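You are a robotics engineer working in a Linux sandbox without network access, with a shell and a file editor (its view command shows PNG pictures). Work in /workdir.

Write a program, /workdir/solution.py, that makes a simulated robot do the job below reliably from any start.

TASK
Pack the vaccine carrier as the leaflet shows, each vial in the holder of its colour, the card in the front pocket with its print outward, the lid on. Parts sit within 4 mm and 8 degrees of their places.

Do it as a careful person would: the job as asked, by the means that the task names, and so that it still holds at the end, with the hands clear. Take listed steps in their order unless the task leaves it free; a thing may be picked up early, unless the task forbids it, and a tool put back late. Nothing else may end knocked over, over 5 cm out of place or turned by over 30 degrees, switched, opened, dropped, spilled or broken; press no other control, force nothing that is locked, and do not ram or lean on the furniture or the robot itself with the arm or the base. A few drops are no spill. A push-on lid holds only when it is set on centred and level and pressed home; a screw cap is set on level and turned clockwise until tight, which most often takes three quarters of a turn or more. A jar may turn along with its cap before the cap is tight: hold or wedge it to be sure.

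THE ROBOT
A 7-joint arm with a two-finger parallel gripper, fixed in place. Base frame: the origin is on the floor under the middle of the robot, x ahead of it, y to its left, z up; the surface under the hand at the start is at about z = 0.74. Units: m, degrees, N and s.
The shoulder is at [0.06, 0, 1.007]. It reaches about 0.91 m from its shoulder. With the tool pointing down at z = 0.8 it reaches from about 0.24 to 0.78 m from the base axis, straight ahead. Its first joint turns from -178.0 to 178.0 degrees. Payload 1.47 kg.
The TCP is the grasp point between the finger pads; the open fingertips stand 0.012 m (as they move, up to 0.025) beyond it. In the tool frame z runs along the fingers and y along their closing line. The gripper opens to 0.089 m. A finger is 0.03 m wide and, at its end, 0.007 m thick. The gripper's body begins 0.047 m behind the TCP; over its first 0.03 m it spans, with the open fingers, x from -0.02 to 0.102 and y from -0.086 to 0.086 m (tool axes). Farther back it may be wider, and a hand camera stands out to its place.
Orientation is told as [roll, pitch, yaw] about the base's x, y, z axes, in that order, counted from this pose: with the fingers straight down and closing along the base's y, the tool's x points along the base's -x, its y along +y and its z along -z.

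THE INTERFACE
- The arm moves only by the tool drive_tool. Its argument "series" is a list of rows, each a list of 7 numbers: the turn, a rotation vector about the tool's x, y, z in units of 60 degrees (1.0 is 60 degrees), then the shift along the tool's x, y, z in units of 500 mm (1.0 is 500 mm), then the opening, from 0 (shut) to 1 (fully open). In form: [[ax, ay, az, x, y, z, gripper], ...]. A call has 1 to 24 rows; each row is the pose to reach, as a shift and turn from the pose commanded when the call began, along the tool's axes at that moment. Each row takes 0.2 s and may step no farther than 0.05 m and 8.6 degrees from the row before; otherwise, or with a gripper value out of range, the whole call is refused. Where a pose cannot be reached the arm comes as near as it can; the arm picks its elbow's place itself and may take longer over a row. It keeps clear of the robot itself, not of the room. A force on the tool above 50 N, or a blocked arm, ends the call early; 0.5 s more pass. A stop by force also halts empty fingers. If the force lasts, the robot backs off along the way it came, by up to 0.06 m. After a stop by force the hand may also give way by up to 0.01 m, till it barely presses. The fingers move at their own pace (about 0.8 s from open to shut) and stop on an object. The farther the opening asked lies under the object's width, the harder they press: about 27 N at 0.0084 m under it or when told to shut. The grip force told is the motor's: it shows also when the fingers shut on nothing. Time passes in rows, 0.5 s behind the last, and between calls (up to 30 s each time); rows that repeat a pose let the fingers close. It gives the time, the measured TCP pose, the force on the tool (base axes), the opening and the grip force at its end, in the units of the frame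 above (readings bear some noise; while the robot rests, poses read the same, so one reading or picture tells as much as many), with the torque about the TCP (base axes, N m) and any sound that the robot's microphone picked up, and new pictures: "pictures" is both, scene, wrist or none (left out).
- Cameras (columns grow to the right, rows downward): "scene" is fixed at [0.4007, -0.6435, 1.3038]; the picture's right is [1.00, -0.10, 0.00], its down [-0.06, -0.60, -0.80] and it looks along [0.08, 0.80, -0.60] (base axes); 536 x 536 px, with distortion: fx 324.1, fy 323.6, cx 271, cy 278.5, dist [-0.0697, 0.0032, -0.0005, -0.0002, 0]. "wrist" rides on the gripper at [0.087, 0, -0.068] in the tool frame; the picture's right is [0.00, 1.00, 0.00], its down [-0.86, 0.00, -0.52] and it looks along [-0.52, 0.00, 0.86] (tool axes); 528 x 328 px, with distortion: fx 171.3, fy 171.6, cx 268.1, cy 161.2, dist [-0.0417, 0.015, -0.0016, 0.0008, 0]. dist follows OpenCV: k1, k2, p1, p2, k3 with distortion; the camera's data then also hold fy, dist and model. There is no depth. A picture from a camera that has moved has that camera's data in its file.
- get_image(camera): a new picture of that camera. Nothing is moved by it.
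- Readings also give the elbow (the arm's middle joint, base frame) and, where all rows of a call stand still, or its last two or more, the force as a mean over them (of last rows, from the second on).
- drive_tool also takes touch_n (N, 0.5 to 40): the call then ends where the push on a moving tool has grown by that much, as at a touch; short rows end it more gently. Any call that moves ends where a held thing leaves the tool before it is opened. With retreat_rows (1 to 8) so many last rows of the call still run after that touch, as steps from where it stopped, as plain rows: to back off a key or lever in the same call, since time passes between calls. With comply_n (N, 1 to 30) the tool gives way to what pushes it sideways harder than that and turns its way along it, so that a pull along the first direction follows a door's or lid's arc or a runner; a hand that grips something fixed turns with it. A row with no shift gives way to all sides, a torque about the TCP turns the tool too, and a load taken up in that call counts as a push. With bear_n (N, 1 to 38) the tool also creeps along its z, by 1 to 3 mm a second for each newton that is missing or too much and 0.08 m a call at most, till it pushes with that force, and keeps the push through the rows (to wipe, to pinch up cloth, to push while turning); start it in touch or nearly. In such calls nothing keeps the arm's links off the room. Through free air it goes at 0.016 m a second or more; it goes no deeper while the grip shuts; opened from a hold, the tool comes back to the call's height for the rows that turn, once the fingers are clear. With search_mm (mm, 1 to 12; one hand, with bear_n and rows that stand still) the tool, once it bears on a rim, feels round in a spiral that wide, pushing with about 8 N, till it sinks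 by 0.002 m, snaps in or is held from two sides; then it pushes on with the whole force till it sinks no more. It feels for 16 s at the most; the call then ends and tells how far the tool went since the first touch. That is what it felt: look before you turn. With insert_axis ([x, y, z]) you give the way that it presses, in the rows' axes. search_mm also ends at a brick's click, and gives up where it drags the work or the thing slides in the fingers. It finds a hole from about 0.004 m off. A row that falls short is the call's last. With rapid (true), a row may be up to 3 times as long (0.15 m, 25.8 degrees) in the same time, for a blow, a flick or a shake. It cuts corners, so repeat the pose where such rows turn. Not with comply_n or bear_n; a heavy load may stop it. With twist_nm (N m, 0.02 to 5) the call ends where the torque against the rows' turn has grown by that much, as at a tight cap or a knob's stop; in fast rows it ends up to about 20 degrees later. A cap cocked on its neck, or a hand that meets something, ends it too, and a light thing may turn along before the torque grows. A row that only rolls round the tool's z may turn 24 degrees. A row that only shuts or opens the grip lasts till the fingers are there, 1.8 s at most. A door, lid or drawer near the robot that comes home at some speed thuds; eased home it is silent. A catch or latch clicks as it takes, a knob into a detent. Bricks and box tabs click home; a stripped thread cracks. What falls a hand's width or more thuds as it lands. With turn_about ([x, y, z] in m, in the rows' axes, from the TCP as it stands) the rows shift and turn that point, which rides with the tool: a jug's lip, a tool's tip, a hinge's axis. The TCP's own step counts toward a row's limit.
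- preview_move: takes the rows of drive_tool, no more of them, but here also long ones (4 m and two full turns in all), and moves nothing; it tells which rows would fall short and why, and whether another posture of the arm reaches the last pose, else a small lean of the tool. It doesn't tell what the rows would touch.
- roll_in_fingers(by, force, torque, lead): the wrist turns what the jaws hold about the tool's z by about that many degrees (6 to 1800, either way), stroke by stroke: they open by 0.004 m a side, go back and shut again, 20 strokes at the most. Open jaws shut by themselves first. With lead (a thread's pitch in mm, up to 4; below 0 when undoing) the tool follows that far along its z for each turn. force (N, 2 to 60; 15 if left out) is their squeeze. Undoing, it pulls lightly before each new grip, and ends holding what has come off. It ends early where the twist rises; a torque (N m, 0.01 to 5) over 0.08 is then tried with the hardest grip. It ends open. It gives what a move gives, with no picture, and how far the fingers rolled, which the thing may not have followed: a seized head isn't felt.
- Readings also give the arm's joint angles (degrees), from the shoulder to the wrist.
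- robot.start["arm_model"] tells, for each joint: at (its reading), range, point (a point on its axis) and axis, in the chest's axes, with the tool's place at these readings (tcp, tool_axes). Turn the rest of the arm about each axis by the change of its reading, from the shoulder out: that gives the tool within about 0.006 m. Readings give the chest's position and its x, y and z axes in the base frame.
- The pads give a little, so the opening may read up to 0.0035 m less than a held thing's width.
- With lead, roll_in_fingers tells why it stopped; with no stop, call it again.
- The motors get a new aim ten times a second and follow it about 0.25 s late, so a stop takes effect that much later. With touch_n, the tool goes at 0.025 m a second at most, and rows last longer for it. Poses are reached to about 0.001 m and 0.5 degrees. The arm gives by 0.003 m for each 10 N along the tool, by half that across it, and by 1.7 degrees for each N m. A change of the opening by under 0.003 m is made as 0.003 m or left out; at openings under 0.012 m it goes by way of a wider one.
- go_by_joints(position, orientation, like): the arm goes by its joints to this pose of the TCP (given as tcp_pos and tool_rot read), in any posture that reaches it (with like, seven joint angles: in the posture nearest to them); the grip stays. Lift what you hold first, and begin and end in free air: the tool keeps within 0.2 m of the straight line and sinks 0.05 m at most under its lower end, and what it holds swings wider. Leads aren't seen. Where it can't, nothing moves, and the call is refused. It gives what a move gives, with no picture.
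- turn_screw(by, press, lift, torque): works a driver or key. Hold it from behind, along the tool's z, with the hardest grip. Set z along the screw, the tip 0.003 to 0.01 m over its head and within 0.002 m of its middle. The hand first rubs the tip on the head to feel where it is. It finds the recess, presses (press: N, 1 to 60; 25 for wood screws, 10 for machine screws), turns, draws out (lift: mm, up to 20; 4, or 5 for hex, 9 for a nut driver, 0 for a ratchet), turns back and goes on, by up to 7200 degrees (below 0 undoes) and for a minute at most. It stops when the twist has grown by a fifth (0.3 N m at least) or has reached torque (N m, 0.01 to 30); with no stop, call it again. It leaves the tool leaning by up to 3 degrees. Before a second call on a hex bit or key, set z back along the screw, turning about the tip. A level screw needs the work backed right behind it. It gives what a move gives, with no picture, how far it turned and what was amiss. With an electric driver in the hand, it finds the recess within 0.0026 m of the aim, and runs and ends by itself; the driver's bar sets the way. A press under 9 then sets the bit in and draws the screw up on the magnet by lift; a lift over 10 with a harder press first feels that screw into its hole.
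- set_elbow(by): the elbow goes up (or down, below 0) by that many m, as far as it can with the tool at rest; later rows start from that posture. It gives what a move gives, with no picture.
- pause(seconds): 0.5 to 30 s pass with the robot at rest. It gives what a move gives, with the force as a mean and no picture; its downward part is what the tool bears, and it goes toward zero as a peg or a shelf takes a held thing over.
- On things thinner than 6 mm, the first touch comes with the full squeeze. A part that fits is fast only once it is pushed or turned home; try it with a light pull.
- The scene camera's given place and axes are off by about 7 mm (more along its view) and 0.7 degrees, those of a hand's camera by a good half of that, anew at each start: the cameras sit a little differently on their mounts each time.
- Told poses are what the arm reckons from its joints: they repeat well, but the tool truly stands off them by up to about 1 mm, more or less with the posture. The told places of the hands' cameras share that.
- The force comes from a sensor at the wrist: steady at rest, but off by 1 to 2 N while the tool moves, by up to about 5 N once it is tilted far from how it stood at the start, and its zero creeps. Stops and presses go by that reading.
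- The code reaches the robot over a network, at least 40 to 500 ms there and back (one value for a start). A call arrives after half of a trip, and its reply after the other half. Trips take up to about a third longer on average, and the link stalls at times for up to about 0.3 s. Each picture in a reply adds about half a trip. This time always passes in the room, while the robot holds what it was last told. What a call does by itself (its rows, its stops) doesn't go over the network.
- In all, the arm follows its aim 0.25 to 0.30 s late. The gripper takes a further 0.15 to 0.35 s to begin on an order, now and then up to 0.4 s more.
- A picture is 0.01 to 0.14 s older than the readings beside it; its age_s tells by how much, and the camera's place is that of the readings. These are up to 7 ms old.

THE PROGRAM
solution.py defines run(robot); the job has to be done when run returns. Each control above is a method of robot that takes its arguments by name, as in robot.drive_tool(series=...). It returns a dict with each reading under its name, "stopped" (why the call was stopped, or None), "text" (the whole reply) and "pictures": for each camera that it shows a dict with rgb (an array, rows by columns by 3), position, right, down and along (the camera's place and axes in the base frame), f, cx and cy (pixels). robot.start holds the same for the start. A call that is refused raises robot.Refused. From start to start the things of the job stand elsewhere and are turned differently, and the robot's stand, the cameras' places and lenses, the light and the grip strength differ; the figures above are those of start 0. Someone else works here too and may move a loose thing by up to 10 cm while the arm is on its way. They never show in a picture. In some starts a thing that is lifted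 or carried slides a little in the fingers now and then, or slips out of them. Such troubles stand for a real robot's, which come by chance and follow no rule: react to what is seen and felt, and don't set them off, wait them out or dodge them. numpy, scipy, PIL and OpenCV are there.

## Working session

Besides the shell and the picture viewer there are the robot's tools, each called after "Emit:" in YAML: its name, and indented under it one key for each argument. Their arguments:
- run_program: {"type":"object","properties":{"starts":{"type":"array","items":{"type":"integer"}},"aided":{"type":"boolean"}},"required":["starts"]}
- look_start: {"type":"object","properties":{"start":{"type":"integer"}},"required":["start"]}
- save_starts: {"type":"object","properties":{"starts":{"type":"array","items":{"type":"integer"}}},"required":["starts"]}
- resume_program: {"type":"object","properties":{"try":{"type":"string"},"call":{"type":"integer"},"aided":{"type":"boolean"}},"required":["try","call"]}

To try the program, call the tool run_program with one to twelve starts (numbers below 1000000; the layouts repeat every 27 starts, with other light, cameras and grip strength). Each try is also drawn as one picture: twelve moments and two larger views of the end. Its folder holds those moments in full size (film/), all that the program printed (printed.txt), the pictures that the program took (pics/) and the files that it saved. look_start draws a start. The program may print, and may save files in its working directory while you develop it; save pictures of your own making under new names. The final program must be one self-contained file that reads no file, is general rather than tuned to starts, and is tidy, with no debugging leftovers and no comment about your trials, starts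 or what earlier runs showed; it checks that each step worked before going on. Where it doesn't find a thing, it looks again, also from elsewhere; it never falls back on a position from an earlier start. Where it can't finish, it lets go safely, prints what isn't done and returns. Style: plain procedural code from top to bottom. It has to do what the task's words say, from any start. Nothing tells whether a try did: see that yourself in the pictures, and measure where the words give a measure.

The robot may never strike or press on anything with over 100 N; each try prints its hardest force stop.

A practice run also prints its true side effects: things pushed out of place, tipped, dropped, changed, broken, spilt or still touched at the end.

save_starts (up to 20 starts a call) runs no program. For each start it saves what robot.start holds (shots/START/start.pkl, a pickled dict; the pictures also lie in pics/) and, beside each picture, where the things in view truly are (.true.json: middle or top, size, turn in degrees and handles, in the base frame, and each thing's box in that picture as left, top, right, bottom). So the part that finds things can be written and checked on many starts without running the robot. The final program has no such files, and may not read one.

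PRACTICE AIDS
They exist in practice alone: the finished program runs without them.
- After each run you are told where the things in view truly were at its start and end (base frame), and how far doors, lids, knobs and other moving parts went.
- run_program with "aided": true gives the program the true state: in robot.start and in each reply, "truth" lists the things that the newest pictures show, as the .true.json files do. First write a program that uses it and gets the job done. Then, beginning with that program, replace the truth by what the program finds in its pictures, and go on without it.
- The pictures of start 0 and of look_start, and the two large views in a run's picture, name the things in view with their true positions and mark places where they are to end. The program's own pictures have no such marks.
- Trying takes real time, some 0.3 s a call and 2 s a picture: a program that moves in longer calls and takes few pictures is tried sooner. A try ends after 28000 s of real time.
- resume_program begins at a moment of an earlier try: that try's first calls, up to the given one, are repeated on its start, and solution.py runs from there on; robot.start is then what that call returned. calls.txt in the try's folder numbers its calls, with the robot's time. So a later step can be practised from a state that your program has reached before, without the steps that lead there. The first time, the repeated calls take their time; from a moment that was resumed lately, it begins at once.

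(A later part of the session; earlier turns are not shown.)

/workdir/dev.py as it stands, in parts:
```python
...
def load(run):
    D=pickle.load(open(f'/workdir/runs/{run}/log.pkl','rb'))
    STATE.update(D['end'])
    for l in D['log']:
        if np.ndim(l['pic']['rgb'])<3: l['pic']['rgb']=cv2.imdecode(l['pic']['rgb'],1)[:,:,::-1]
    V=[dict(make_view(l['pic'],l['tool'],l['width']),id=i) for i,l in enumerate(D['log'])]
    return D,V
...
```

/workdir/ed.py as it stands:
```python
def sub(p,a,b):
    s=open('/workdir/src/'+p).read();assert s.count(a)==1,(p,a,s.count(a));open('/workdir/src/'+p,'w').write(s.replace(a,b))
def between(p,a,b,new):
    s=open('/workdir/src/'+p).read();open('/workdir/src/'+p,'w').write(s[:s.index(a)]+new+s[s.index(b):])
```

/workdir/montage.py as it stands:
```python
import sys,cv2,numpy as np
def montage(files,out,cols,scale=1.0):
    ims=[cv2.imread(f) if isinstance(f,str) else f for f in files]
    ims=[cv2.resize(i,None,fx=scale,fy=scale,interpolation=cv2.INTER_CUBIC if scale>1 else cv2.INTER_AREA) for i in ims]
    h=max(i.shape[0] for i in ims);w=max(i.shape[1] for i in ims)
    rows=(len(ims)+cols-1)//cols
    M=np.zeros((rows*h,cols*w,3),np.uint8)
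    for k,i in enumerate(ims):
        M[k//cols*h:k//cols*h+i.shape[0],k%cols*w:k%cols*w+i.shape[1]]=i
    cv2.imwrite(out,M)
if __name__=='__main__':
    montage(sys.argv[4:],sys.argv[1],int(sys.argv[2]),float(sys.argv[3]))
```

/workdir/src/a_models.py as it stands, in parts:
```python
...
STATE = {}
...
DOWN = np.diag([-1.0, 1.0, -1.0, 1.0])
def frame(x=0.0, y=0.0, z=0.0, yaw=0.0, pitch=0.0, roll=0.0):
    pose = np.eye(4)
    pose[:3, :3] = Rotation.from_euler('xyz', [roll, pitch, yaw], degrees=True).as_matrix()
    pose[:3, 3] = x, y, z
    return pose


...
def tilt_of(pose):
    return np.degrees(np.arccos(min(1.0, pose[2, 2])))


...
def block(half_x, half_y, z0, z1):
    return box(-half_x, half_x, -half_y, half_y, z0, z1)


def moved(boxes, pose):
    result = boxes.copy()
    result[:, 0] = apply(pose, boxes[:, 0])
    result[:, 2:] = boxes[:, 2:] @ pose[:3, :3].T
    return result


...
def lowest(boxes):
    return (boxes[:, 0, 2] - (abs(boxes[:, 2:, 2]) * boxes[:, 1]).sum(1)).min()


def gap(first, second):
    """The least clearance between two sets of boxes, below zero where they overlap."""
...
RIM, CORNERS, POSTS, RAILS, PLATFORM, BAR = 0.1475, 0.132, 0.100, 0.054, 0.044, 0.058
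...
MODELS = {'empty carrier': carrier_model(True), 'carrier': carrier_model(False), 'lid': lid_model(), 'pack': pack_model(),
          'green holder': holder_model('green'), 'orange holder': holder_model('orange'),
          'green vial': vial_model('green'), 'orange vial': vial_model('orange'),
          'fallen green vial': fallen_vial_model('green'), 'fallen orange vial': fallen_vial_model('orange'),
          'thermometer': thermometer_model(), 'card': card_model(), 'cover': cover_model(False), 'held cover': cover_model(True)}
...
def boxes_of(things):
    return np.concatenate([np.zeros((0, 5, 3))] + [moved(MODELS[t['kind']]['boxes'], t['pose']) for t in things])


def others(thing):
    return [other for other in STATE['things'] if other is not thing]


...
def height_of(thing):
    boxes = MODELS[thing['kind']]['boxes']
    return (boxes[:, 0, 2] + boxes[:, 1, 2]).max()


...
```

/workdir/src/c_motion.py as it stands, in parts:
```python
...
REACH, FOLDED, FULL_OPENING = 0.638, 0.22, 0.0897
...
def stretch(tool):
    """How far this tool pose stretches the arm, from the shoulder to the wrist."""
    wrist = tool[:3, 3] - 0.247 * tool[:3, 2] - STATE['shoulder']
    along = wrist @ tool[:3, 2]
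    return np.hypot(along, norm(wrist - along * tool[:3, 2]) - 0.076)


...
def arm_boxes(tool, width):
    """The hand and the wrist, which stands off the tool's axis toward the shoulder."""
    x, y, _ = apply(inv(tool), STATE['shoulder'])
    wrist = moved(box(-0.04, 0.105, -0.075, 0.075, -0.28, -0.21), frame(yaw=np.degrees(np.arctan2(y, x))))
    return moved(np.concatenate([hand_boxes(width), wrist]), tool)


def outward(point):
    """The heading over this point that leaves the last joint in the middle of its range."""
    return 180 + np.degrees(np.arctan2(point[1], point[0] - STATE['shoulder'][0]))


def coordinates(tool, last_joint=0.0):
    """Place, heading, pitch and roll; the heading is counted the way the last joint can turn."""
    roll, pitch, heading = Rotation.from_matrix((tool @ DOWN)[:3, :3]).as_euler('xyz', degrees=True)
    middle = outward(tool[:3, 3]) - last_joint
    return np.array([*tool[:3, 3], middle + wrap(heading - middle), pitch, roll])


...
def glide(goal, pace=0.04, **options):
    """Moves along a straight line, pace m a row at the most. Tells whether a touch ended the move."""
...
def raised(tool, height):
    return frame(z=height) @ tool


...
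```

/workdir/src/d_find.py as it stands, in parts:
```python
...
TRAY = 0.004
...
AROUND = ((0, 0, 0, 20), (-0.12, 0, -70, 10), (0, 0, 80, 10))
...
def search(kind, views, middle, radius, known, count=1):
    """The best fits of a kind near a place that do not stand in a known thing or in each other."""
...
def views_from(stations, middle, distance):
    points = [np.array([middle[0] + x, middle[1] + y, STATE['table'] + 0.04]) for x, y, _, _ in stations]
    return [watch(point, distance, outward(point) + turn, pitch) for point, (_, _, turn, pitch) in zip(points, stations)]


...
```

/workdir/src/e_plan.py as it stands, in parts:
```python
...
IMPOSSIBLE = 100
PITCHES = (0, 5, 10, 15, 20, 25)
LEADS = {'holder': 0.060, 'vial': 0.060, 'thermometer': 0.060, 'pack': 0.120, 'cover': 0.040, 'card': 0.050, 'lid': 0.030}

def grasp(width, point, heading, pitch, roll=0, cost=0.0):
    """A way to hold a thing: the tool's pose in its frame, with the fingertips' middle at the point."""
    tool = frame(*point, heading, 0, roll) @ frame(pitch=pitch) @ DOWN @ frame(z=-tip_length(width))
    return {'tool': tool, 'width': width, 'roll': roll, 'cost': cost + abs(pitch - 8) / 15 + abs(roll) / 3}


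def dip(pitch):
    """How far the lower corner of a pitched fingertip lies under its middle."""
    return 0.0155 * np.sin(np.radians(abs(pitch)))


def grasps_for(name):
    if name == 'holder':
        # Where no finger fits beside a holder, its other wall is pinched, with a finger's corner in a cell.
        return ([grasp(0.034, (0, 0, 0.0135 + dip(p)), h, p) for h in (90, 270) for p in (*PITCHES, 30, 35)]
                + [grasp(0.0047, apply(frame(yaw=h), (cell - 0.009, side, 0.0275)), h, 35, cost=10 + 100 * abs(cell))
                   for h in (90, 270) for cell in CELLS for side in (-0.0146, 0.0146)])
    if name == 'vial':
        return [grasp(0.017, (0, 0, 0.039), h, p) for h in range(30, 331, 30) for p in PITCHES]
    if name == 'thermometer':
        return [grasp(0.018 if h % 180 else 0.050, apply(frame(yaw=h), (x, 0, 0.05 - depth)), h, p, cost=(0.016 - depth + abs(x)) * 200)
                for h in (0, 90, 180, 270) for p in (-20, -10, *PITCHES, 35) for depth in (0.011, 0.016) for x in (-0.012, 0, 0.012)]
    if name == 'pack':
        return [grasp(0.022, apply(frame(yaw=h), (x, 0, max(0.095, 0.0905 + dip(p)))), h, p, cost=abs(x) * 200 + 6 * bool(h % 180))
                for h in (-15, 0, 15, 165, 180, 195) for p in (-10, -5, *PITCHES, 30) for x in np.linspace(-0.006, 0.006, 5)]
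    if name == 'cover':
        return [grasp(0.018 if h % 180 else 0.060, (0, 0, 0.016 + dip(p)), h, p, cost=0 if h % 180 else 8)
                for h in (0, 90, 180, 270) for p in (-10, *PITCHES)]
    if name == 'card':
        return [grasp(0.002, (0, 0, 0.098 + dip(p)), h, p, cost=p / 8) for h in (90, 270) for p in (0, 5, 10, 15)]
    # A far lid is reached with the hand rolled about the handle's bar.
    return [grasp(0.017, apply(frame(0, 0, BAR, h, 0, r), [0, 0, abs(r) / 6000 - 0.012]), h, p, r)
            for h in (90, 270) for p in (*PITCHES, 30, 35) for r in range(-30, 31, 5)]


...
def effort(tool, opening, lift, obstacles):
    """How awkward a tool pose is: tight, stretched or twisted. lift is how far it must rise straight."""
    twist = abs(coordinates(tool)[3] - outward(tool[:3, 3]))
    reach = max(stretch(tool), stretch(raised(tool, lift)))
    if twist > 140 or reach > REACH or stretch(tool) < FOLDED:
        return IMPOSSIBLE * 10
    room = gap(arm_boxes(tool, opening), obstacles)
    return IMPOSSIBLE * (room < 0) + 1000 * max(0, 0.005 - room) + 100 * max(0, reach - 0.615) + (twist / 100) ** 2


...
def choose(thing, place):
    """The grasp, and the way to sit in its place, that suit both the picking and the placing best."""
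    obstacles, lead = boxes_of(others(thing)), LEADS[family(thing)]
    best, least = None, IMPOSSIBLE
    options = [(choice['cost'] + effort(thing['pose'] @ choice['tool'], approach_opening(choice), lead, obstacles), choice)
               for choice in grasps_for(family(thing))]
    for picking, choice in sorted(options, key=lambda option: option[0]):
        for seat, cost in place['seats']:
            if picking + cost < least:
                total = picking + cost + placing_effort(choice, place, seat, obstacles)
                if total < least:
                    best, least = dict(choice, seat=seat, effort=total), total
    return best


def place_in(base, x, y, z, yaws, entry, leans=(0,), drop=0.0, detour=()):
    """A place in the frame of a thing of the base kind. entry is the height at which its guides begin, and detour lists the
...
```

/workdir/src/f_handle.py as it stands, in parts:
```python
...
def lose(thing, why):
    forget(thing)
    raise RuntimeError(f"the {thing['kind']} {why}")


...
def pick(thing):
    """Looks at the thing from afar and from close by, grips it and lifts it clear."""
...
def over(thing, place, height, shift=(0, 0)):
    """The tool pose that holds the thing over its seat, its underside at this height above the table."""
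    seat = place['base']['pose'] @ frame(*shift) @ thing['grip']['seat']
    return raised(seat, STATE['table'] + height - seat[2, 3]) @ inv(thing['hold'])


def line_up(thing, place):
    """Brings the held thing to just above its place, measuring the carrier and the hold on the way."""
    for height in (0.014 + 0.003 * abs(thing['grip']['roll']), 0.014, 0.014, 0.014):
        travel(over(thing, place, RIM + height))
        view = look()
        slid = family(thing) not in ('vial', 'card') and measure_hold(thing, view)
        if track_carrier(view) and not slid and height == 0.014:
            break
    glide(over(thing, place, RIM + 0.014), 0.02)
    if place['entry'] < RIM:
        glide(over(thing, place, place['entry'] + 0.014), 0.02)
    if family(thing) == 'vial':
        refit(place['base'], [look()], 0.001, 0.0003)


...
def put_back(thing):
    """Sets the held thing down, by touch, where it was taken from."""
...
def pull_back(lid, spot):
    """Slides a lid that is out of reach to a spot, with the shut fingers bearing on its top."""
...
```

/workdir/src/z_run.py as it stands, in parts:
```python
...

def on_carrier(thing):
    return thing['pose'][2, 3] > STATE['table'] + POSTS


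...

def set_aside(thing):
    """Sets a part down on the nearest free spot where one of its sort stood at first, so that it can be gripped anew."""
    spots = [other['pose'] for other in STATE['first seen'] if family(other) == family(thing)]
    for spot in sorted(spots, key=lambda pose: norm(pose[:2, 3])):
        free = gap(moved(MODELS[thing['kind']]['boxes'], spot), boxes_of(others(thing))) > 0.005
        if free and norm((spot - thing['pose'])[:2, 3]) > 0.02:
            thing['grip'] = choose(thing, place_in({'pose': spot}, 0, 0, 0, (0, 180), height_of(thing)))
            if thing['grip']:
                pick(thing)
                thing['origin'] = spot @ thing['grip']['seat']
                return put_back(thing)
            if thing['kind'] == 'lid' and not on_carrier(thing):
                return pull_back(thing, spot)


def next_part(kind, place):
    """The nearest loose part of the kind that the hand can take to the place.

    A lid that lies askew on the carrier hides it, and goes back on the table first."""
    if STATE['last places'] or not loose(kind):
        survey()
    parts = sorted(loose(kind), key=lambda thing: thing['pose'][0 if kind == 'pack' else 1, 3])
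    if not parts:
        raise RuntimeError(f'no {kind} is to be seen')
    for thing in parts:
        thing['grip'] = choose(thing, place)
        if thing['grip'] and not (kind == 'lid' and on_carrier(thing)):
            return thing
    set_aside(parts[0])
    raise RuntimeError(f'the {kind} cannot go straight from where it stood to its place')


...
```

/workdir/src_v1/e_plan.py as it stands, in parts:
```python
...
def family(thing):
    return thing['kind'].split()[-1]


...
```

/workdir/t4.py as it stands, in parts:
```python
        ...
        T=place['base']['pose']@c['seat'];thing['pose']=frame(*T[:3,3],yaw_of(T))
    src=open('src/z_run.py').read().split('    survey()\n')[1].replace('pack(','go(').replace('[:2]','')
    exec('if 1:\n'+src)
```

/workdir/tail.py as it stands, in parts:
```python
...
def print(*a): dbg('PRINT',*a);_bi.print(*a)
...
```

```bash
cd /workdir && python3 - <<'E'
from ed import *
sub('e_plan.py',"""LEADS = {'holder': 0.060, 'vial': 0.060, 'thermometer': 0.060, 'pack': 0.120, 'cover': 0.040, 'card': 0.050, 'lid': 0.030}""",
"""LEADS = {'holder': 0.06, 'vial': 0.06, 'fallen vial': 0.04, 'thermometer': 0.06, 'pack': 0.12, 'cover': 0.04, 'card': 0.05, 'lid': 0.03}""")
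sub('e_plan.py',"""    if name == 'thermometer':
""","""    if name == 'fallen vial':
        # One grasp stays above the tray's rim; a deep one, slanted toward the cap, can turn the vial upright.
        return ([grasp(0.022, (-0.006, 0, 0.0105 + dip(p)), h, p) for h in (0, 180) for p in (*PITCHES, 30, 35)]
                + [grasp(0.022, (-0.014, 0, 0.003 + dip(p)), 0, p, cost=30) for p in (45, 50, 55)])
    if name == 'thermometer':
""")
sub('e_plan.py',"""    obstacles, lead = boxes_of(others(thing)), LEADS[family(thing)]
    best, least = None, IMPOSSIBLE
""","""    obstacles = np.concatenate([boxes_of(others(thing)), block(2, 2, 0, STATE['table'] + TRAY)])
    best, least, lead = None, IMPOSSIBLE, LEADS[family(thing)]
""")
sub('f_handle.py',"""    if place['entry'] < RIM:
        glide(over(thing, place, place['entry'] + 0.014), 0.02)
""","""    if place['entry'] < RIM and glide(over(thing, place, place['entry'] + 0.014), 0.005, touch_n=5):
        raise RuntimeError(f"the {thing['kind']} met something on the way to its place")
""")
sub('z_run.py','''def set_aside(thing):''','''def move_to(thing, spots):
    """Takes a part to the best of some poses on the table, each given with its cost. Tells whether the hand could."""
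    thing['grip'] = choose(thing, place_on_table(thing, spots))
    if thing['grip']:
        pick(thing)
        thing['origin'] = thing['grip']['seat']
        put_back(thing)
    return bool(thing['grip'])


def set_aside(thing):''')
between('z_run.py',"""        free = gap(moved(MODELS[thing['kind']]['boxes'], spot)""","def next_part",'''        if has_room(thing, spot) and norm((spot - thing['pose'])[:2, 3]) > 0.02:
            if move_to(thing, [(spot, 0), (spot @ frame(yaw=180), 0)]):
                break
            if thing['kind'] == 'lid' and not on_carrier(thing):
                pull_back(thing, spot)
                break


def stand_up(kind):
    """Looks for a fallen vial, lays it in the clear on its tray, and from there stands it on its foot."""
    middle = np.mean([np.mean(first_places(name), axis=0)[:3, 3] for name in ('holder', 'vial')], axis=0)
    points = middle + np.outer((0, 0.08, -0.08), first_places('holder')[0][:3, 1])
    poses = [frame(*point, yaw) for point in points for yaw in range(0, 360, 30)]
    upright = [(pose @ frame(0.011, 0, 0.0235, pitch=-90), 0) for pose in poses]
    for point in points:
        for vial in search('fallen ' + kind, views_from(AROUND, point, 0.22), point, 0.2, STATE['things']):
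            plans = [(pose, choose(dict(vial, pose=pose), place_on_table(vial, upright))) for pose in poses]
            if move_to(vial, [(pose, plan['effort'] / 2) for pose, plan in plans if plan]):
                move_to(vial, upright)
            lose(vial, 'has to be found anew')


''')
sub('z_run.py',"""    spots = [other['pose'] for other in STATE['first seen'] if family(other) == family(thing)]
    for spot in sorted(spots, key=lambda pose: norm(pose[:2, 3])):
""","""    for spot in sorted(first_places(family(thing)), key=lambda pose: norm(pose[:2, 3])):
""")
sub('z_run.py','''def on_carrier(thing):''','''def first_places(name):
    return [thing['pose'] for thing in STATE['first seen'] if family(thing) == name]


def on_carrier(thing):''')
sub('z_run.py',"""    if not parts:
        raise""","""    if not parts:
        if 'vial' in kind and first_places('vial') and first_places('holder'):
            stand_up(kind)
        raise""")
s=open('src/e_plan.py').read().rstrip('\n')+'''


def has_room(thing, pose):
    return gap(moved(MODELS[thing['kind']]['boxes'], pose), boxes_of(others(thing))) > 0.005


def place_on_table(thing, spots):
    """A place whose seats are those of the poses, each given with its cost, where the thing has room."""
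    place = place_in({'pose': np.eye(4)}, 0, 0, 0, (0,), height_of(thing))
    return dict(place, seats=[(pose, cost) for pose, cost in spots if has_room(thing, pose)])


'''
open('src/e_plan.py','w').write(s)
E
cat > t45.py <<'E'
from dev import *
import warnings;warnings.simplefilter('error')
rng=np.random.default_rng(0)
for run in ['045_start2035','045_start2031','043_start2009','044_start2027','045_start2034']:
    D=pickle.load(open(f'runs/{run}/log.pkl','rb'));STATE.update(D['end'])
    F=STATE['first seen'];STATE['things']=[t for t in F if family(t)!='holder' and t['kind']!='orange vial']
    middle = np.mean([np.mean(first_places(name), axis=0)[:3, 3] for name in ('holder', 'vial')], axis=0)
    points = middle + np.outer((0, 0.08, -0.08), first_places('holder')[0][:3, 1])
    poses = [frame(*point, yaw) for point in points for yaw in range(0, 360, 30)]
    upright = [(pose @ frame(0.011, 0, 0.0235, pitch=-90), 0) for pose in poses]
    vial=dict(kind='fallen orange vial',pose=poses[0],packed=False);t=time.time()
    plans=[(pose, choose(dict(vial, pose=pose), place_on_table(vial, upright))) for pose in poses];plans=[p for p in plans if p[1]]
    print(run,middle.round(3),len(plans),'t %.1f'%(time.time()-t))
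    if plans:
        p,c=min(plans,key=lambda p:p[1]['effort']);print('  ',round(c['effort'],1),coordinates(p@c['tool']).round(2),coordinates(c['seat']@c['tool']).round(2))
    ok=n=0
    while n<30:
        vial['pose']=frame(*(middle+[rng.uniform(-.04,.04),rng.uniform(-.135,.135),0]),rng.uniform(0,360))
        if gap(boxes_of([vial]),boxes_of(STATE['things']))>0:
            n+=1;ok+=bool(choose(vial,place_on_table(vial,[(p,c['effort']/2) for p,c in plans])))
    print('  ',ok,n)
E
python3 t45.py
```

```text
Exception ignored in: <_io.FileIO name='runs/045_start2035/log.pkl' mode='rb' closefd=True>
Traceback (most recent call last):
  File "/workdir/t45.py", line 5, in <module>
    D=pickle.load(open(f'runs/{run}/log.pkl','rb'));STATE.update(D['end'])
ResourceWarning: unclosed file <_io.BufferedReader name='runs/045_start2035/log.pkl'>
Traceback (most recent call last):
  File "/workdir/t45.py", line 12, in <module>
    plans=[(pose, choose(dict(vial, pose=pose), place_on_table(vial, upright))) for pose in poses];plans=[p for p in plans if p[1]]
                  ~~~~~~^^^^^^^^^^^^^^^^^^^^^^^^^^^^^^^^^^^^^^^^^^^^^^^^^^^^^^
  File "/workdir/src/e_plan.py", line 83, in choose
    total = picking + cost + placing_effort(choice, place, seat, obstacles)
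                             ~~~~~~~~~~~~~~^^^^^^^^^^^^^^^^^^^^^^^^^^^^^^^^
  File "/workdir/src/e_plan.py", line 70, in placing_effort
    return min(effort(tool, release_opening(choice), RIM + 0.012 - floor, obstacles),
               ~~~~~~^^^^^^^^^^^^^^^^^^^^^^^^^^^^^^^^^^^^^^^^^^^^^^^^^^^^^^^^^^^^^^^
  File "/workdir/src/e_plan.py", line 57, in effort
    twist = abs(coordinates(tool)[3] - outward(tool[:3, 3]))
                ~~~~~~~~~~~^^^^^^
  File "/workdir/src/c_motion.py", line 43, in coordinates
    roll, pitch, heading = Rotation.from_matrix((tool @ DOWN)[:3, :3]).as_euler('xyz', degrees=True)
                           ~~~~~~~~~~~~~~~~~~~~~~~~~~~~~~~~~~~~~~~~~~~~~~~~~~~~^^^^^^^^^^^^^^^^^^^^^
  File "scipy/spatial/transform/_rotation.pyx", line 2173, in scipy.spatial.transform._rotation.Rotation.as_euler
  File "scipy/spatial/transform/_rotation.pyx", line 2021, in scipy.spatial.transform._rotation.Rotation._compute_euler
  File "scipy/spatial/transform/_rotation.pyx", line 378, in scipy.spatial.transform._rotation._compute_euler_from_quat
  File "scipy/spatial/transform/_rotation.pyx", line 184, in scipy.spatial.transform._rotation._get_angles
UserWarning: Gimbal lock detected. Setting third angle to zero since it is not possible to uniquely determine all angles.
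```

```bash
cd /workdir && python3 - <<'E'
from ed import *
sub('e_plan.py',"[grasp(0.022, (-0.014, 0, 0.003 + dip(p)), 0, p, cost=30) for p in (45, 50, 55)]","[grasp(0.022, (-0.007, 0, 0.003 + dip(55)), 0, 55, cost=30)]")
sub('e_plan.py',"""    twist = abs(coordinates(tool)[3] - outward(tool[:3, 3]))
    reach = max(stretch(tool), stretch(raised(tool, lift)))
    if twist > 140 or reach > REACH or stretch(tool) < FOLDED:
        return IMPOSSIBLE * 10
    room = gap(arm_boxes(tool, opening), obstacles)
    return IMPOSSIBLE * (room < 0) +""","""    reach = max(stretch(tool), stretch(raised(tool, lift)))
    if tilt_of(tool @ DOWN) > 60 or reach > REACH or stretch(tool) < FOLDED:
        return IMPOSSIBLE
    twist, room = abs(coordinates(tool)[3] - outward(tool[:3, 3])), gap(arm_boxes(tool, opening), obstacles)
    return IMPOSSIBLE * (room < 0 or twist > 140) +""")
E
sed -i "s/warnings.simplefilter('error')/warnings.simplefilter('error',UserWarning)/" t45.py; python3 t45.py; python3 -c "
from dev import *
print(grasps_for('fallen vial')[-1]['tool'].round(3))"
```

```text
045_start2035 [0.515 0.493 0.744] 0 t 0.7
   0 30
045_start2031 [0.454 0.56  0.745] 0 t 0.7
   0 30
043_start2009 [0.564 0.482 0.744] 0 t 0.6
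   0 30
044_start2027 [0.415 0.36  0.743] 0 t 1.1
   0 30
045_start2034 [0.553 0.36  0.743] 0 t 0.8
   0 30
[[-0.574  0.    -0.819  0.013]
 [ 0.     1.     0.     0.   ]
 [ 0.819  0.    -0.574  0.03 ]
 [ 0.     0.     0.     1.   ]]
```

```bash
cd /workdir && python3 - <<'E'
from dev import *
D=pickle.load(open('runs/045_start2035/log.pkl','rb'));STATE.update(D['end'])
for p in 45,50,55:
  g=grasp(0.022, (-0.007, 0, 0.003 + dip(p)), 0, p)
  for yaw in (180,270):
    pose=frame(.515,.493,.744,yaw)
    for tool,o in (pose@g['tool'],.036),(pose@frame(0.011, 0, 0.0235, pitch=-90)@g['tool'],.028):
        print(p,yaw,coordinates(tool).round(2),round(stretch(tool),3),[round((lowest(b[None])-.744)*1000) for b in arm_boxes(tool,o)][5:])
E
```

```text
45 180 [  0.5    0.49   0.78 180.    45.     0.  ] 0.496 [4, 12, 31, 41, 54, 46, 70, 126, 42, 108]
45 180 [  0.54   0.49   0.78 180.   -45.     0.  ] 0.754 [6, 14, 34, 44, 56, 48, 73, -5, 108, 125]
45 270 [  0.52   0.48   0.78 270.    45.     0.  ] 0.486 [4, 12, 31, 41, 54, 46, 70, 126, 42, 104]
45 270 [  0.52   0.51   0.78 270.   -45.     0.  ] 0.764 [6, 14, 34, 44, 56, 48, 73, -5, 108, 127]
50 180 [  0.5    0.49   0.77 180.    50.     0.  ] 0.492 [3, 11, 29, 38, 50, 40, 61, 126, 33, 93]
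50 180 [  0.53   0.49   0.78 180.   -40.     0.  ] 0.737 [7, 16, 37, 47, 61, 54, 83, 8, 112, 144]
50 270 [  0.52   0.48   0.77 270.    50.     0.  ] 0.481 [3, 11, 29, 38, 50, 40, 61, 126, 33, 88]
50 270 [  0.52   0.51   0.78 270.   -40.     0.  ] 0.747 [7, 16, 37, 47, 61, 54, 83, 8, 112, 146]
55 180 [  0.5    0.49   0.77 180.    55.     0.  ] 0.489 [3, 10, 27, 35, 46, 35, 51, 125, 24, 79]
55 180 [  0.53   0.49   0.78 180.   -35.     0.  ] 0.721 [8, 18, 39, 51, 65, 60, 93, 20, 116, 163]
55 270 [  0.52   0.48   0.77 270.    55.     0.  ] 0.477 [3, 10, 27, 35, 46, 35, 51, 125, 24, 74]
55 270 [  0.52   0.51   0.78 270.   -35.     0.  ] 0.729 [8, 18, 39, 51, 65, 60, 93, 20, 116, 164]
```

```bash
cd /workdir && wc -l src/* && cat build.sh && cat tail.py && cat src/z_run.py
```

```text
  306 src/a_models.py
  225 src/b_vision.py
  177 src/c_motion.py
  144 src/d_find.py
  106 src/e_plan.py
  247 src/f_handle.py
  158 src/z_run.py
 1363 total
#!/bin/bash
# ./build.sh clean -> final; ./build.sh -> with logging; ./build.sh exp.py -> with logging and an experiment
cd /workdir
cat src/[a-z]_*.py > solution.py
if [ "$1" != clean ]; then cat tail.py $1 >> solution.py; fi
python3 -c "import ast;ast.parse(open('/workdir/solution.py').read())" && wc -l solution.py


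# ======== dev logging
import pickle as _pk, time as _tm, traceback as _tb, copy as _cp, builtins as _bi
_LOG=[];_TXT=[];_N=[1];_TR=[None]
def dbg(*a): _TXT.append(' '.join(str(x) for x in a))
def print(*a): dbg('PRINT',*a);_bi.print(*a)
def ps(T): return '(%.4f %.4f %.4f y%.1f t%.1f)'%(*T[:3,3],yaw_of(T),tilt_of(T))
def rs(r): return ps(r['pose'])+' e%.2f c%.2f n%d'%(r['edges'],r['colour'],r['seen'])
def _snapstate(): return _cp.deepcopy({k:v for k,v in STATE.items() if k not in('robot','reply')})
def _centre(h): return apply(h['pose'],[0,0,height_of(h)/2])
def _true(h):
    if not _TR[0]: return None
    word={'cover':'cover','pack':'pack','card':'card','lid':'lid','vial':'capped','holder':'holder','thermometer':'thermo','carrier':'vaccine carrier'}[family(h)]
    T=[t for t in _TR[0] if word in t['name'] or (word=='cover' and 'pad' in t['name'])]
    return min(T,key=lambda t:norm(np.array(t['centre'])-_centre(h))) if T else None
def look():
    r=STATE['robot'].get_image(camera='wrist');pic=r['pictures']['wrist']
    v=make_view(pic,STATE['tool'],STATE['reply']['width']);v['id']=len(_LOG)
    who='/'.join(f.name for f in _tb.extract_stack()[-5:-1] if f.name not in('run','_run0','<module>','w','pack','persist'))
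    small=dict(pic,rgb=cv2.imencode('.jpg',np.asarray(pic['rgb'],np.uint8)[:,:,::-1],[cv2.IMWRITE_JPEG_QUALITY,96,cv2.IMWRITE_JPEG_SAMPLING_FACTOR,cv2.IMWRITE_JPEG_SAMPLING_FACTOR_444])[1])
    T=r.get('truth');_TR[0]=T['things'] if isinstance(T,dict) else T
    _LOG.append(dict(pic=small,tool=STATE['tool'],width=STATE['reply']['width'],state=_snapstate(),who=who,truth=_TR[0],call=_N[0]))
    dbg('LOOK',v['id'],who,'call',_N[0],np.round(coordinates(STATE['tool']),3).tolist(),'q',np.round(STATE['reply']['joint angles']).astype(int).tolist())
    _N[0]+=1
    h=STATE['held'];t=h and _true(h)
    if t: dbg('  TRUTH',h['kind'],t['name'],'tool-frame diff',np.round((np.array(t['centre'])-_centre(h))@STATE['tool'][:3,:3]*1000,1).tolist(),'tilt',t['tilt'],'w',STATE['reply']['width'])
    return v
_drive0=drive
def drive(poses,**o):
    try: return _drive0(poses,**o)
    finally:
        r=STATE['reply'];_N[0]+=1;err=norm(STATE['tool'][:3,3]-poses[-1][:3,3])
        if r['stopped'] or err>.003 or o or norm(r['contact_force'])>6: dbg('  drive',_N[0]-1,o,'t',r['time_s'],'stop',(r['stopped'] or '')[:60],'err %.4f'%err,r['tcp_pos'],'F',r['contact_force'],'w',r['width'],r['joint angles'] if err>.003 and not r['stopped'] else '')
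        if STATE['held'] and STATE['held']['kind']=='cover': dbg('  foam w',r['width'],'gf',r['gripper_force'])
        for l in r['text'].split('\n'):
            if any(w in l.lower() for w in ('sound','hear','click','thud')): dbg('  SOUND',_N[0]-1,l)
_fit0=fit
def fit(kind,pose,views,*a,**k):
    r=_fit0(kind,pose,views,*a,**k)
    st=_tb.extract_stack();who=st[-3 if st[-2].name=='measure' else -2].name
    if who not in('search','best_fit','<genexpr>') and (who!='review' or (merit(r)<.45 and r['seen']>.3*len(MODELS[kind]['edges']))):
        d=inv(pose)@r['pose']
        dbg('  fit',who,kind,[v.get('id') for v in views],rs(r),'d',np.round(d[:3,3]*1000,1).tolist(),np.round(Rotation.from_matrix(d[:3,:3]).as_rotvec(degrees=True),1).tolist())
    return r
_bf0=best_fit
def best_fit(kind,poses,views,*a):
    r=_bf0(kind,poses,views,*a);d=inv(poses[0])@r['pose']
    dbg('  fit',_tb.extract_stack()[-2].name,kind,[v.get('id') for v in views],rs(r),'d',np.round(d[:3,3]*1000,1).tolist(),np.round(Rotation.from_matrix(d[:3,:3]).as_rotvec(degrees=True),1).tolist())
    return r
def _wrap(name,before=None,after=None):
    f=globals()[name]
    def w(*a,**k):
        if before: before(*a,**k)
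        r=f(*a,**k)
        if after: after(r,*a,**k)
        return r
    globals()[name]=w
def _count(*a): _N[0]+=1
_wrap('unwind',lambda: dbg('UNWIND') if STATE['awkward'] or abs(STATE['reply']['joint angles'][2])>80 else None)
_wrap('search',None,lambda r,kind,views,*a,**k: dbg('  search',kind,[v.get('id') for v in views],'; '.join(rs(x) for x in r)))
_wrap('choose',None,lambda c,t,p: dbg('PLAN',t['kind'],*(['effort %.1f'%c['effort'],np.round(coordinates(t['pose']@c['tool']),3).tolist(),np.round(coordinates(p['base']['pose']@c['seat']@c['tool']),3).tolist()] if c else ['NONE'])))
_wrap('twist_of',None,lambda r,t,v: dbg('  twist',r,'true',_true(t) and round(wrap(_true(t)['yaw']-90-yaw_of(t['pose']),180),1)))
_wrap('pick',None,lambda r,t: dbg('PICKED',t['kind'],STATE['reply']['width'],STATE['reply']['gripper_force'],STATE['reply']['contact_force']))
_wrap('lower',None,lambda r,t,p,s: dbg('LOWERED',t['kind'],r,s,'depth %.1f'%(1000*(t['pose']-p['base']['pose']@t['grip']['seat'])[2,3]),STATE['reply']['contact_force'],ps(inv(p['base']['pose'])@t['pose'])))
def _seated(r,t,p):
    q=_true(t);s=''
    if q: s='true-wanted %s tilt %s'%(np.round((np.array(q['centre'])-apply(p['base']['pose']@p['pose'],[0,0,height_of(t)/2]))@STATE['carrier']['pose'][:3,:3]*1000,1).tolist(),q['tilt'])
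    dbg('SEATED',t['kind'],r,s)
_wrap('seated',None,_seated)
_run0=run
def run(robot):
    t=_tm.process_time()
    try: globals().get('experiment',_run0)(robot)
    except Exception: print(_tb.format_exc())
    dbg('END cpu %.0f time'%(_tm.process_time()-t),STATE['reply']['time_s'],'calls',_N[0],'pics',len(_LOG))
    _pk.dump(dict(log=_LOG,end=_snapstate()),open('log.pkl','wb'));open('dbg.txt','w').write('\n'.join(_TXT)+'\n')
    _bi.print(_TXT[-1])
# ---------------------------------------------------------------- the job

ATTEMPTS = 7
PACK_SLOTS = ((-0.0855, 0, 0), (0, -0.0855, 90), (0, 0.0855, 90), (0.0855, 0, 0))


def leaflet_steps():
    """What goes where, in the leaflet's order.

    The foam cover narrows in the grip and is let go a little above its posts, so that it has spread when it meets them.
    The lid comes down a little to the back, clear of the card."""
    steps = [(colour + ' holder', place_in('carrier', BAYS[colour], 0, PLATFORM, (0, 180), RAILS, range(-6, 7)))
             for colour in ('orange', 'green')]
    steps += [(colour + ' vial', place_in(colour + ' holder', 0, y, 0.004, range(0, 360, 30), PLATFORM + 0.028))
              for colour in ('orange', 'green') for y in CELLS]
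    steps += [('thermometer', place_in('carrier', 0, 0, PLATFORM, (0, 180), RAILS))]
    steps += [('pack', place_in('carrier', x, y, 0.020, (yaw, yaw + 180), RIM, detour=((0, CORNERS + 0.004),)))
              for x, y, yaw in PACK_SLOTS]
    return steps + [
        ('cover', place_in('carrier', 0, 0, POSTS, (0, 180), CORNERS, drop=0.015)),
        ('card', place_in('carrier', -0.1285, 0, 0.053, (0,), RIM, leans=(-1,), drop=0.002)),
        ('lid', place_in('carrier', 0, 0, RIM - 0.009, (0, 180), RIM, detour=((0.004, RIM + 0.0035), (0.0005, RIM + 0.0035))))]


def loose(kind):
    return [thing for thing in STATE['things'] if thing['kind'] == kind and not thing['packed']]


def first_places(name):
    return [thing['pose'] for thing in STATE['first seen'] if family(thing) == name]


def on_carrier(thing):
    return thing['pose'][2, 3] > STATE['table'] + POSTS


def fallen_in(kind, place):
    """The part, if it was lost right above its place and is now seen in it."""
    wanted = place['base']['pose'] @ place['pose']
    if missing(kind) and any(norm(point[:2] - wanted[:2, 3]) < 0.01 for point in STATE['last places']):
        thing = {'kind': kind, 'pose': wanted, 'packed': False}
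        STATE['things'].append(thing)
        if seated(thing, place):
            return thing
    return None


def move_to(thing, spots):
    """Takes a part to the best of some poses on the table, each given with its cost. Tells whether the hand could."""
    thing['grip'] = choose(thing, place_on_table(thing, spots))
    if thing['grip']:
        pick(thing)
        thing['origin'] = thing['grip']['seat']
        put_back(thing)
    return bool(thing['grip'])


def set_aside(thing):
    """Sets a part down on the nearest free spot where one of its sort stood at first, so that it can be gripped anew."""
    for spot in sorted(first_places(family(thing)), key=lambda pose: norm(pose[:2, 3])):
        if has_room(thing, spot) and norm((spot - thing['pose'])[:2, 3]) > 0.02:
            if move_to(thing, [(spot, 0), (spot @ frame(yaw=180), 0)]):
                break
            if thing['kind'] == 'lid' and not on_carrier(thing):
                pull_back(thing, spot)
                break


def stand_up(kind):
    """Looks for a fallen vial, lays it in the clear on its tray, and from there stands it on its foot."""
    middle = np.mean([np.mean(first_places(name), axis=0)[:3, 3] for name in ('holder', 'vial')], axis=0)
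    points = middle + np.outer((0, 0.08, -0.08), first_places('holder')[0][:3, 1])
    poses = [frame(*point, yaw) for point in points for yaw in range(0, 360, 30)]
    upright = [(pose @ frame(0.011, 0, 0.0235, pitch=-90), 0) for pose in poses]
    for point in points:
        for vial in search('fallen ' + kind, views_from(AROUND, point, 0.22), point, 0.2, STATE['things']):
            plans = [(pose, choose(dict(vial, pose=pose), place_on_table(vial, upright))) for pose in poses]
            if move_to(vial, [(pose, plan['effort'] / 2) for pose, plan in plans if plan]):
                move_to(vial, upright)
            lose(vial, 'has to be found anew')


def next_part(kind, place):
    """The nearest loose part of the kind that the hand can take to the place.

    A lid that lies askew on the carrier hides it, and goes back on the table first."""
    if STATE['last places'] or not loose(kind):
        survey()
    parts = sorted(loose(kind), key=lambda thing: thing['pose'][0 if kind == 'pack' else 1, 3])
    if not parts:
        if 'vial' in kind and first_places('vial') and first_places('holder'):
            stand_up(kind)
        raise RuntimeError(f'no {kind} is to be seen')
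    for thing in parts:
        thing['grip'] = choose(thing, place)
        if thing['grip'] and not (kind == 'lid' and on_carrier(thing)):
            return thing
    set_aside(parts[0])
    raise RuntimeError(f'the {kind} cannot go straight from where it stood to its place')


def pack(kind, place):
    """Puts one part of the kind in its place and checks that it is there."""
    place = dict(place, base=next(thing for thing in STATE['things'] if thing['kind'] == place['base']))
    thing = fallen_in(kind, place)
    if not thing:
        thing = next_part(kind, place)
        if kind == 'lid':  # The held lid hides the carrier.
            track_carrier(watch(top_of(place['base']), 0.2, 270, 20))
        pick(thing)
        put(thing, place)
    there = seated(thing, place)
    if there and kind == 'lid':
        press(thing)
        there = seated(thing, place)
    if not there:
        raise RuntimeError(f'the {kind} is not seen in its place')
    thing['packed'] = True


def free_hand():
    """Gets the hand empty and clear of everything."""
    if STATE['held']:
        put_back(STATE['held'])
    if STATE['reply']['width'] > STATE['opening'] + 0.001:
        set_opening(STATE['reply']['width'] + 0.008)
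    rise()


def persist(step, *arguments):
    """Runs a step, starting over with a free hand after each setback. Tells whether it worked."""
    for _ in range(ATTEMPTS):
        try:
            free_hand()
            step(*arguments)
            return True
        except (RuntimeError, STATE['robot'].Refused) as setback:
            print(f'Setback: {setback}.')
    return False


def begin(robot):
    STATE.update(robot=robot, things=[], held=None, mount=np.eye(4), table=0.74, opening=FULL_OPENING, headroom=0.025,
                 awkward=True, shoulder=np.add(robot.start['chest position'], robot.start['arm_model']['point'][1]))
    STATE['last places'] = []
    note(robot.start)
    STATE['camera'] = apply(inv(STATE['tool']), robot.start['pictures']['wrist']['position'])


def run(robot):
    begin(robot)
    steps = leaflet_steps()
    if persist(find_carrier) and persist(survey):
        STATE['first seen'] = [dict(thing) for thing in STATE['things']]
        while steps and persist(pack, *steps[0]):
            steps.pop(0)
    persist(travel, frame(*HOME) @ DOWN)
    print('Not done: ' + ', '.join(kind for kind, _ in steps) + '.' if steps else 'The carrier is packed.')
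```

```bash
cd /workdir && cat src/e_plan.py && cat t45.py
```

```text
# ---------------------------------------------------------------- choosing a grasp

IMPOSSIBLE = 100
PITCHES = (0, 5, 10, 15, 20, 25)
LEADS = {'holder': 0.06, 'vial': 0.06, 'fallen vial': 0.04, 'thermometer': 0.06, 'pack': 0.12, 'cover': 0.04, 'card': 0.05, 'lid': 0.03}


def grasp(width, point, heading, pitch, roll=0, cost=0.0):
    """A way to hold a thing: the tool's pose in its frame, with the fingertips' middle at the point."""
    tool = frame(*point, heading, 0, roll) @ frame(pitch=pitch) @ DOWN @ frame(z=-tip_length(width))
    return {'tool': tool, 'width': width, 'roll': roll, 'cost': cost + abs(pitch - 8) / 15 + abs(roll) / 3}


def dip(pitch):
    """How far the lower corner of a pitched fingertip lies under its middle."""
    return 0.0155 * np.sin(np.radians(abs(pitch)))


def grasps_for(name):
    if name == 'holder':
        # Where no finger fits beside a holder, its other wall is pinched, with a finger's corner in a cell.
        return ([grasp(0.034, (0, 0, 0.0135 + dip(p)), h, p) for h in (90, 270) for p in (*PITCHES, 30, 35)]
                + [grasp(0.0047, apply(frame(yaw=h), (cell - 0.009, side, 0.0275)), h, 35, cost=10 + 100 * abs(cell))
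                   for h in (90, 270) for cell in CELLS for side in (-0.0146, 0.0146)])
    if name == 'vial':
        return [grasp(0.017, (0, 0, 0.039), h, p) for h in range(30, 331, 30) for p in PITCHES]
    if name == 'fallen vial':
        # One grasp stays above the tray's rim; a deep one, slanted toward the cap, can turn the vial upright.
        return ([grasp(0.022, (-0.006, 0, 0.0105 + dip(p)), h, p) for h in (0, 180) for p in (*PITCHES, 30, 35)]
                + [grasp(0.022, (-0.007, 0, 0.003 + dip(55)), 0, 55, cost=30)])
    if name == 'thermometer':
        return [grasp(0.018 if h % 180 else 0.050, apply(frame(yaw=h), (x, 0, 0.05 - depth)), h, p, cost=(0.016 - depth + abs(x)) * 200)
                for h in (0, 90, 180, 270) for p in (-20, -10, *PITCHES, 35) for depth in (0.011, 0.016) for x in (-0.012, 0, 0.012)]
    if name == 'pack':
        return [grasp(0.022, apply(frame(yaw=h), (x, 0, max(0.095, 0.0905 + dip(p)))), h, p, cost=abs(x) * 200 + 6 * bool(h % 180))
                for h in (-15, 0, 15, 165, 180, 195) for p in (-10, -5, *PITCHES, 30) for x in np.linspace(-0.006, 0.006, 5)]
    if name == 'cover':
        return [grasp(0.018 if h % 180 else 0.060, (0, 0, 0.016 + dip(p)), h, p, cost=0 if h % 180 else 8)
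                for h in (0, 90, 180, 270) for p in (-10, *PITCHES)]
    if name == 'card':
        return [grasp(0.002, (0, 0, 0.098 + dip(p)), h, p, cost=p / 8) for h in (90, 270) for p in (0, 5, 10, 15)]
    # A far lid is reached with the hand rolled about the handle's bar.
    return [grasp(0.017, apply(frame(0, 0, BAR, h, 0, r), [0, 0, abs(r) / 6000 - 0.012]), h, p, r)
            for h in (90, 270) for p in (*PITCHES, 30, 35) for r in range(-30, 31, 5)]


def approach_opening(choice):
    return max(choice['width'] + 0.014, 0.02)


def release_opening(choice):
    return max(choice['width'] + 0.006 + abs(choice['roll']) / 4000, 0.013)


def effort(tool, opening, lift, obstacles):
    """How awkward a tool pose is: tight, stretched or twisted. lift is how far it must rise straight."""
    reach = max(stretch(tool), stretch(raised(tool, lift)))
    if tilt_of(tool @ DOWN) > 60 or reach > REACH or stretch(tool) < FOLDED:
        return IMPOSSIBLE
    twist, room = abs(coordinates(tool)[3] - outward(tool[:3, 3])), gap(arm_boxes(tool, opening), obstacles)
    return IMPOSSIBLE * (room < 0 or twist > 140) + 1000 * max(0, 0.005 - room) + 100 * max(0, reach - 0.615) + (twist / 100) ** 2


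def placing_effort(choice, place, seat, obstacles):
    """The way into a place runs straight down from above the rim; where that is out of reach, at a slant as far as its guides."""
    pose = place['base']['pose'] @ seat
    tool, floor = raised(pose @ choice['tool'], place['drop']), pose[2, 3] - STATE['table']
    guides = min([height for _, height in place['detour']], default=place['entry'] + 0.014)
    return min(effort(tool, release_opening(choice), RIM + 0.012 - floor, obstacles),
               effort(tool, release_opening(choice), guides - floor, obstacles) + 8)


def choose(thing, place):
    """The grasp, and the way to sit in its place, that suit both the picking and the placing best."""
    obstacles = np.concatenate([boxes_of(others(thing)), block(2, 2, 0, STATE['table'] + TRAY)])
    best, least, lead = None, IMPOSSIBLE, LEADS[family(thing)]
    options = [(choice['cost'] + effort(thing['pose'] @ choice['tool'], approach_opening(choice), lead, obstacles), choice)
               for choice in grasps_for(family(thing))]
    for picking, choice in sorted(options, key=lambda option: option[0]):
        for seat, cost in place['seats']:
            if picking + cost < least:
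                total = picking + cost + placing_effort(choice, place, seat, obstacles)
                if total < least:
                    best, least = dict(choice, seat=seat, effort=total), total
    return best


def place_in(base, x, y, z, yaws, entry, leans=(0,), drop=0.0, detour=()):
    """A place in the frame of a thing of the base kind. entry is the height at which its guides begin, and detour lists the
    shifts along x and heights that lead there. A part may be let go leaning, or as much as drop above its seat."""
    pivot = frame(z=0.005)
    seats = [(frame(x, y, z) @ pivot @ frame(pitch=lean) @ inv(pivot) @ frame(yaw=yaw), abs(lean) * 0.4)
             for yaw in yaws for lean in leans]
    return {'base': base, 'pose': frame(x, y, z, yaws[0]), 'seats': seats, 'entry': entry, 'drop': drop, 'detour': detour}


def has_room(thing, pose):
    return gap(moved(MODELS[thing['kind']]['boxes'], pose), boxes_of(others(thing))) > 0.005


def place_on_table(thing, spots):
    """A place whose seats are those of the poses, each given with its cost, where the thing has room."""
    place = place_in({'pose': np.eye(4)}, 0, 0, 0, (0,), height_of(thing))
    return dict(place, seats=[(pose, cost) for pose, cost in spots if has_room(thing, pose)])


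from dev import *
import warnings;warnings.simplefilter('error',UserWarning)
rng=np.random.default_rng(0)
for run in ['045_start2035','045_start2031','043_start2009','044_start2027','045_start2034']:
    D=pickle.load(open(f'runs/{run}/log.pkl','rb'));STATE.update(D['end'])
    F=STATE['first seen'];STATE['things']=[t for t in F if family(t)!='holder' and t['kind']!='orange vial']
    middle = np.mean([np.mean(first_places(name), axis=0)[:3, 3] for name in ('holder', 'vial')], axis=0)
    points = middle + np.outer((0, 0.08, -0.08), first_places('holder')[0][:3, 1])
    poses = [frame(*point, yaw) for point in points for yaw in range(0, 360, 30)]
    upright = [(pose @ frame(0.011, 0, 0.0235, pitch=-90), 0) for pose in poses]
    vial=dict(kind='fallen orange vial',pose=poses[0],packed=False);t=time.time()
    plans=[(pose, choose(dict(vial, pose=pose), place_on_table(vial, upright))) for pose in poses];plans=[p for p in plans if p[1]]
    print(run,middle.round(3),len(plans),'t %.1f'%(time.time()-t))
    if plans:
        p,c=min(plans,key=lambda p:p[1]['effort']);print('  ',round(c['effort'],1),coordinates(p@c['tool']).round(2),coordinates(c['seat']@c['tool']).round(2))
    ok=n=0
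    while n<30:
        vial['pose']=frame(*(middle+[rng.uniform(-.04,.04),rng.uniform(-.135,.135),0]),rng.uniform(0,360))
        if gap(boxes_of([vial]),boxes_of(STATE['things']))>0:
            n+=1;ok+=bool(choose(vial,place_on_table(vial,[(p,c['effort']/2) for p,c in plans])))
    print('  ',ok,n)
```

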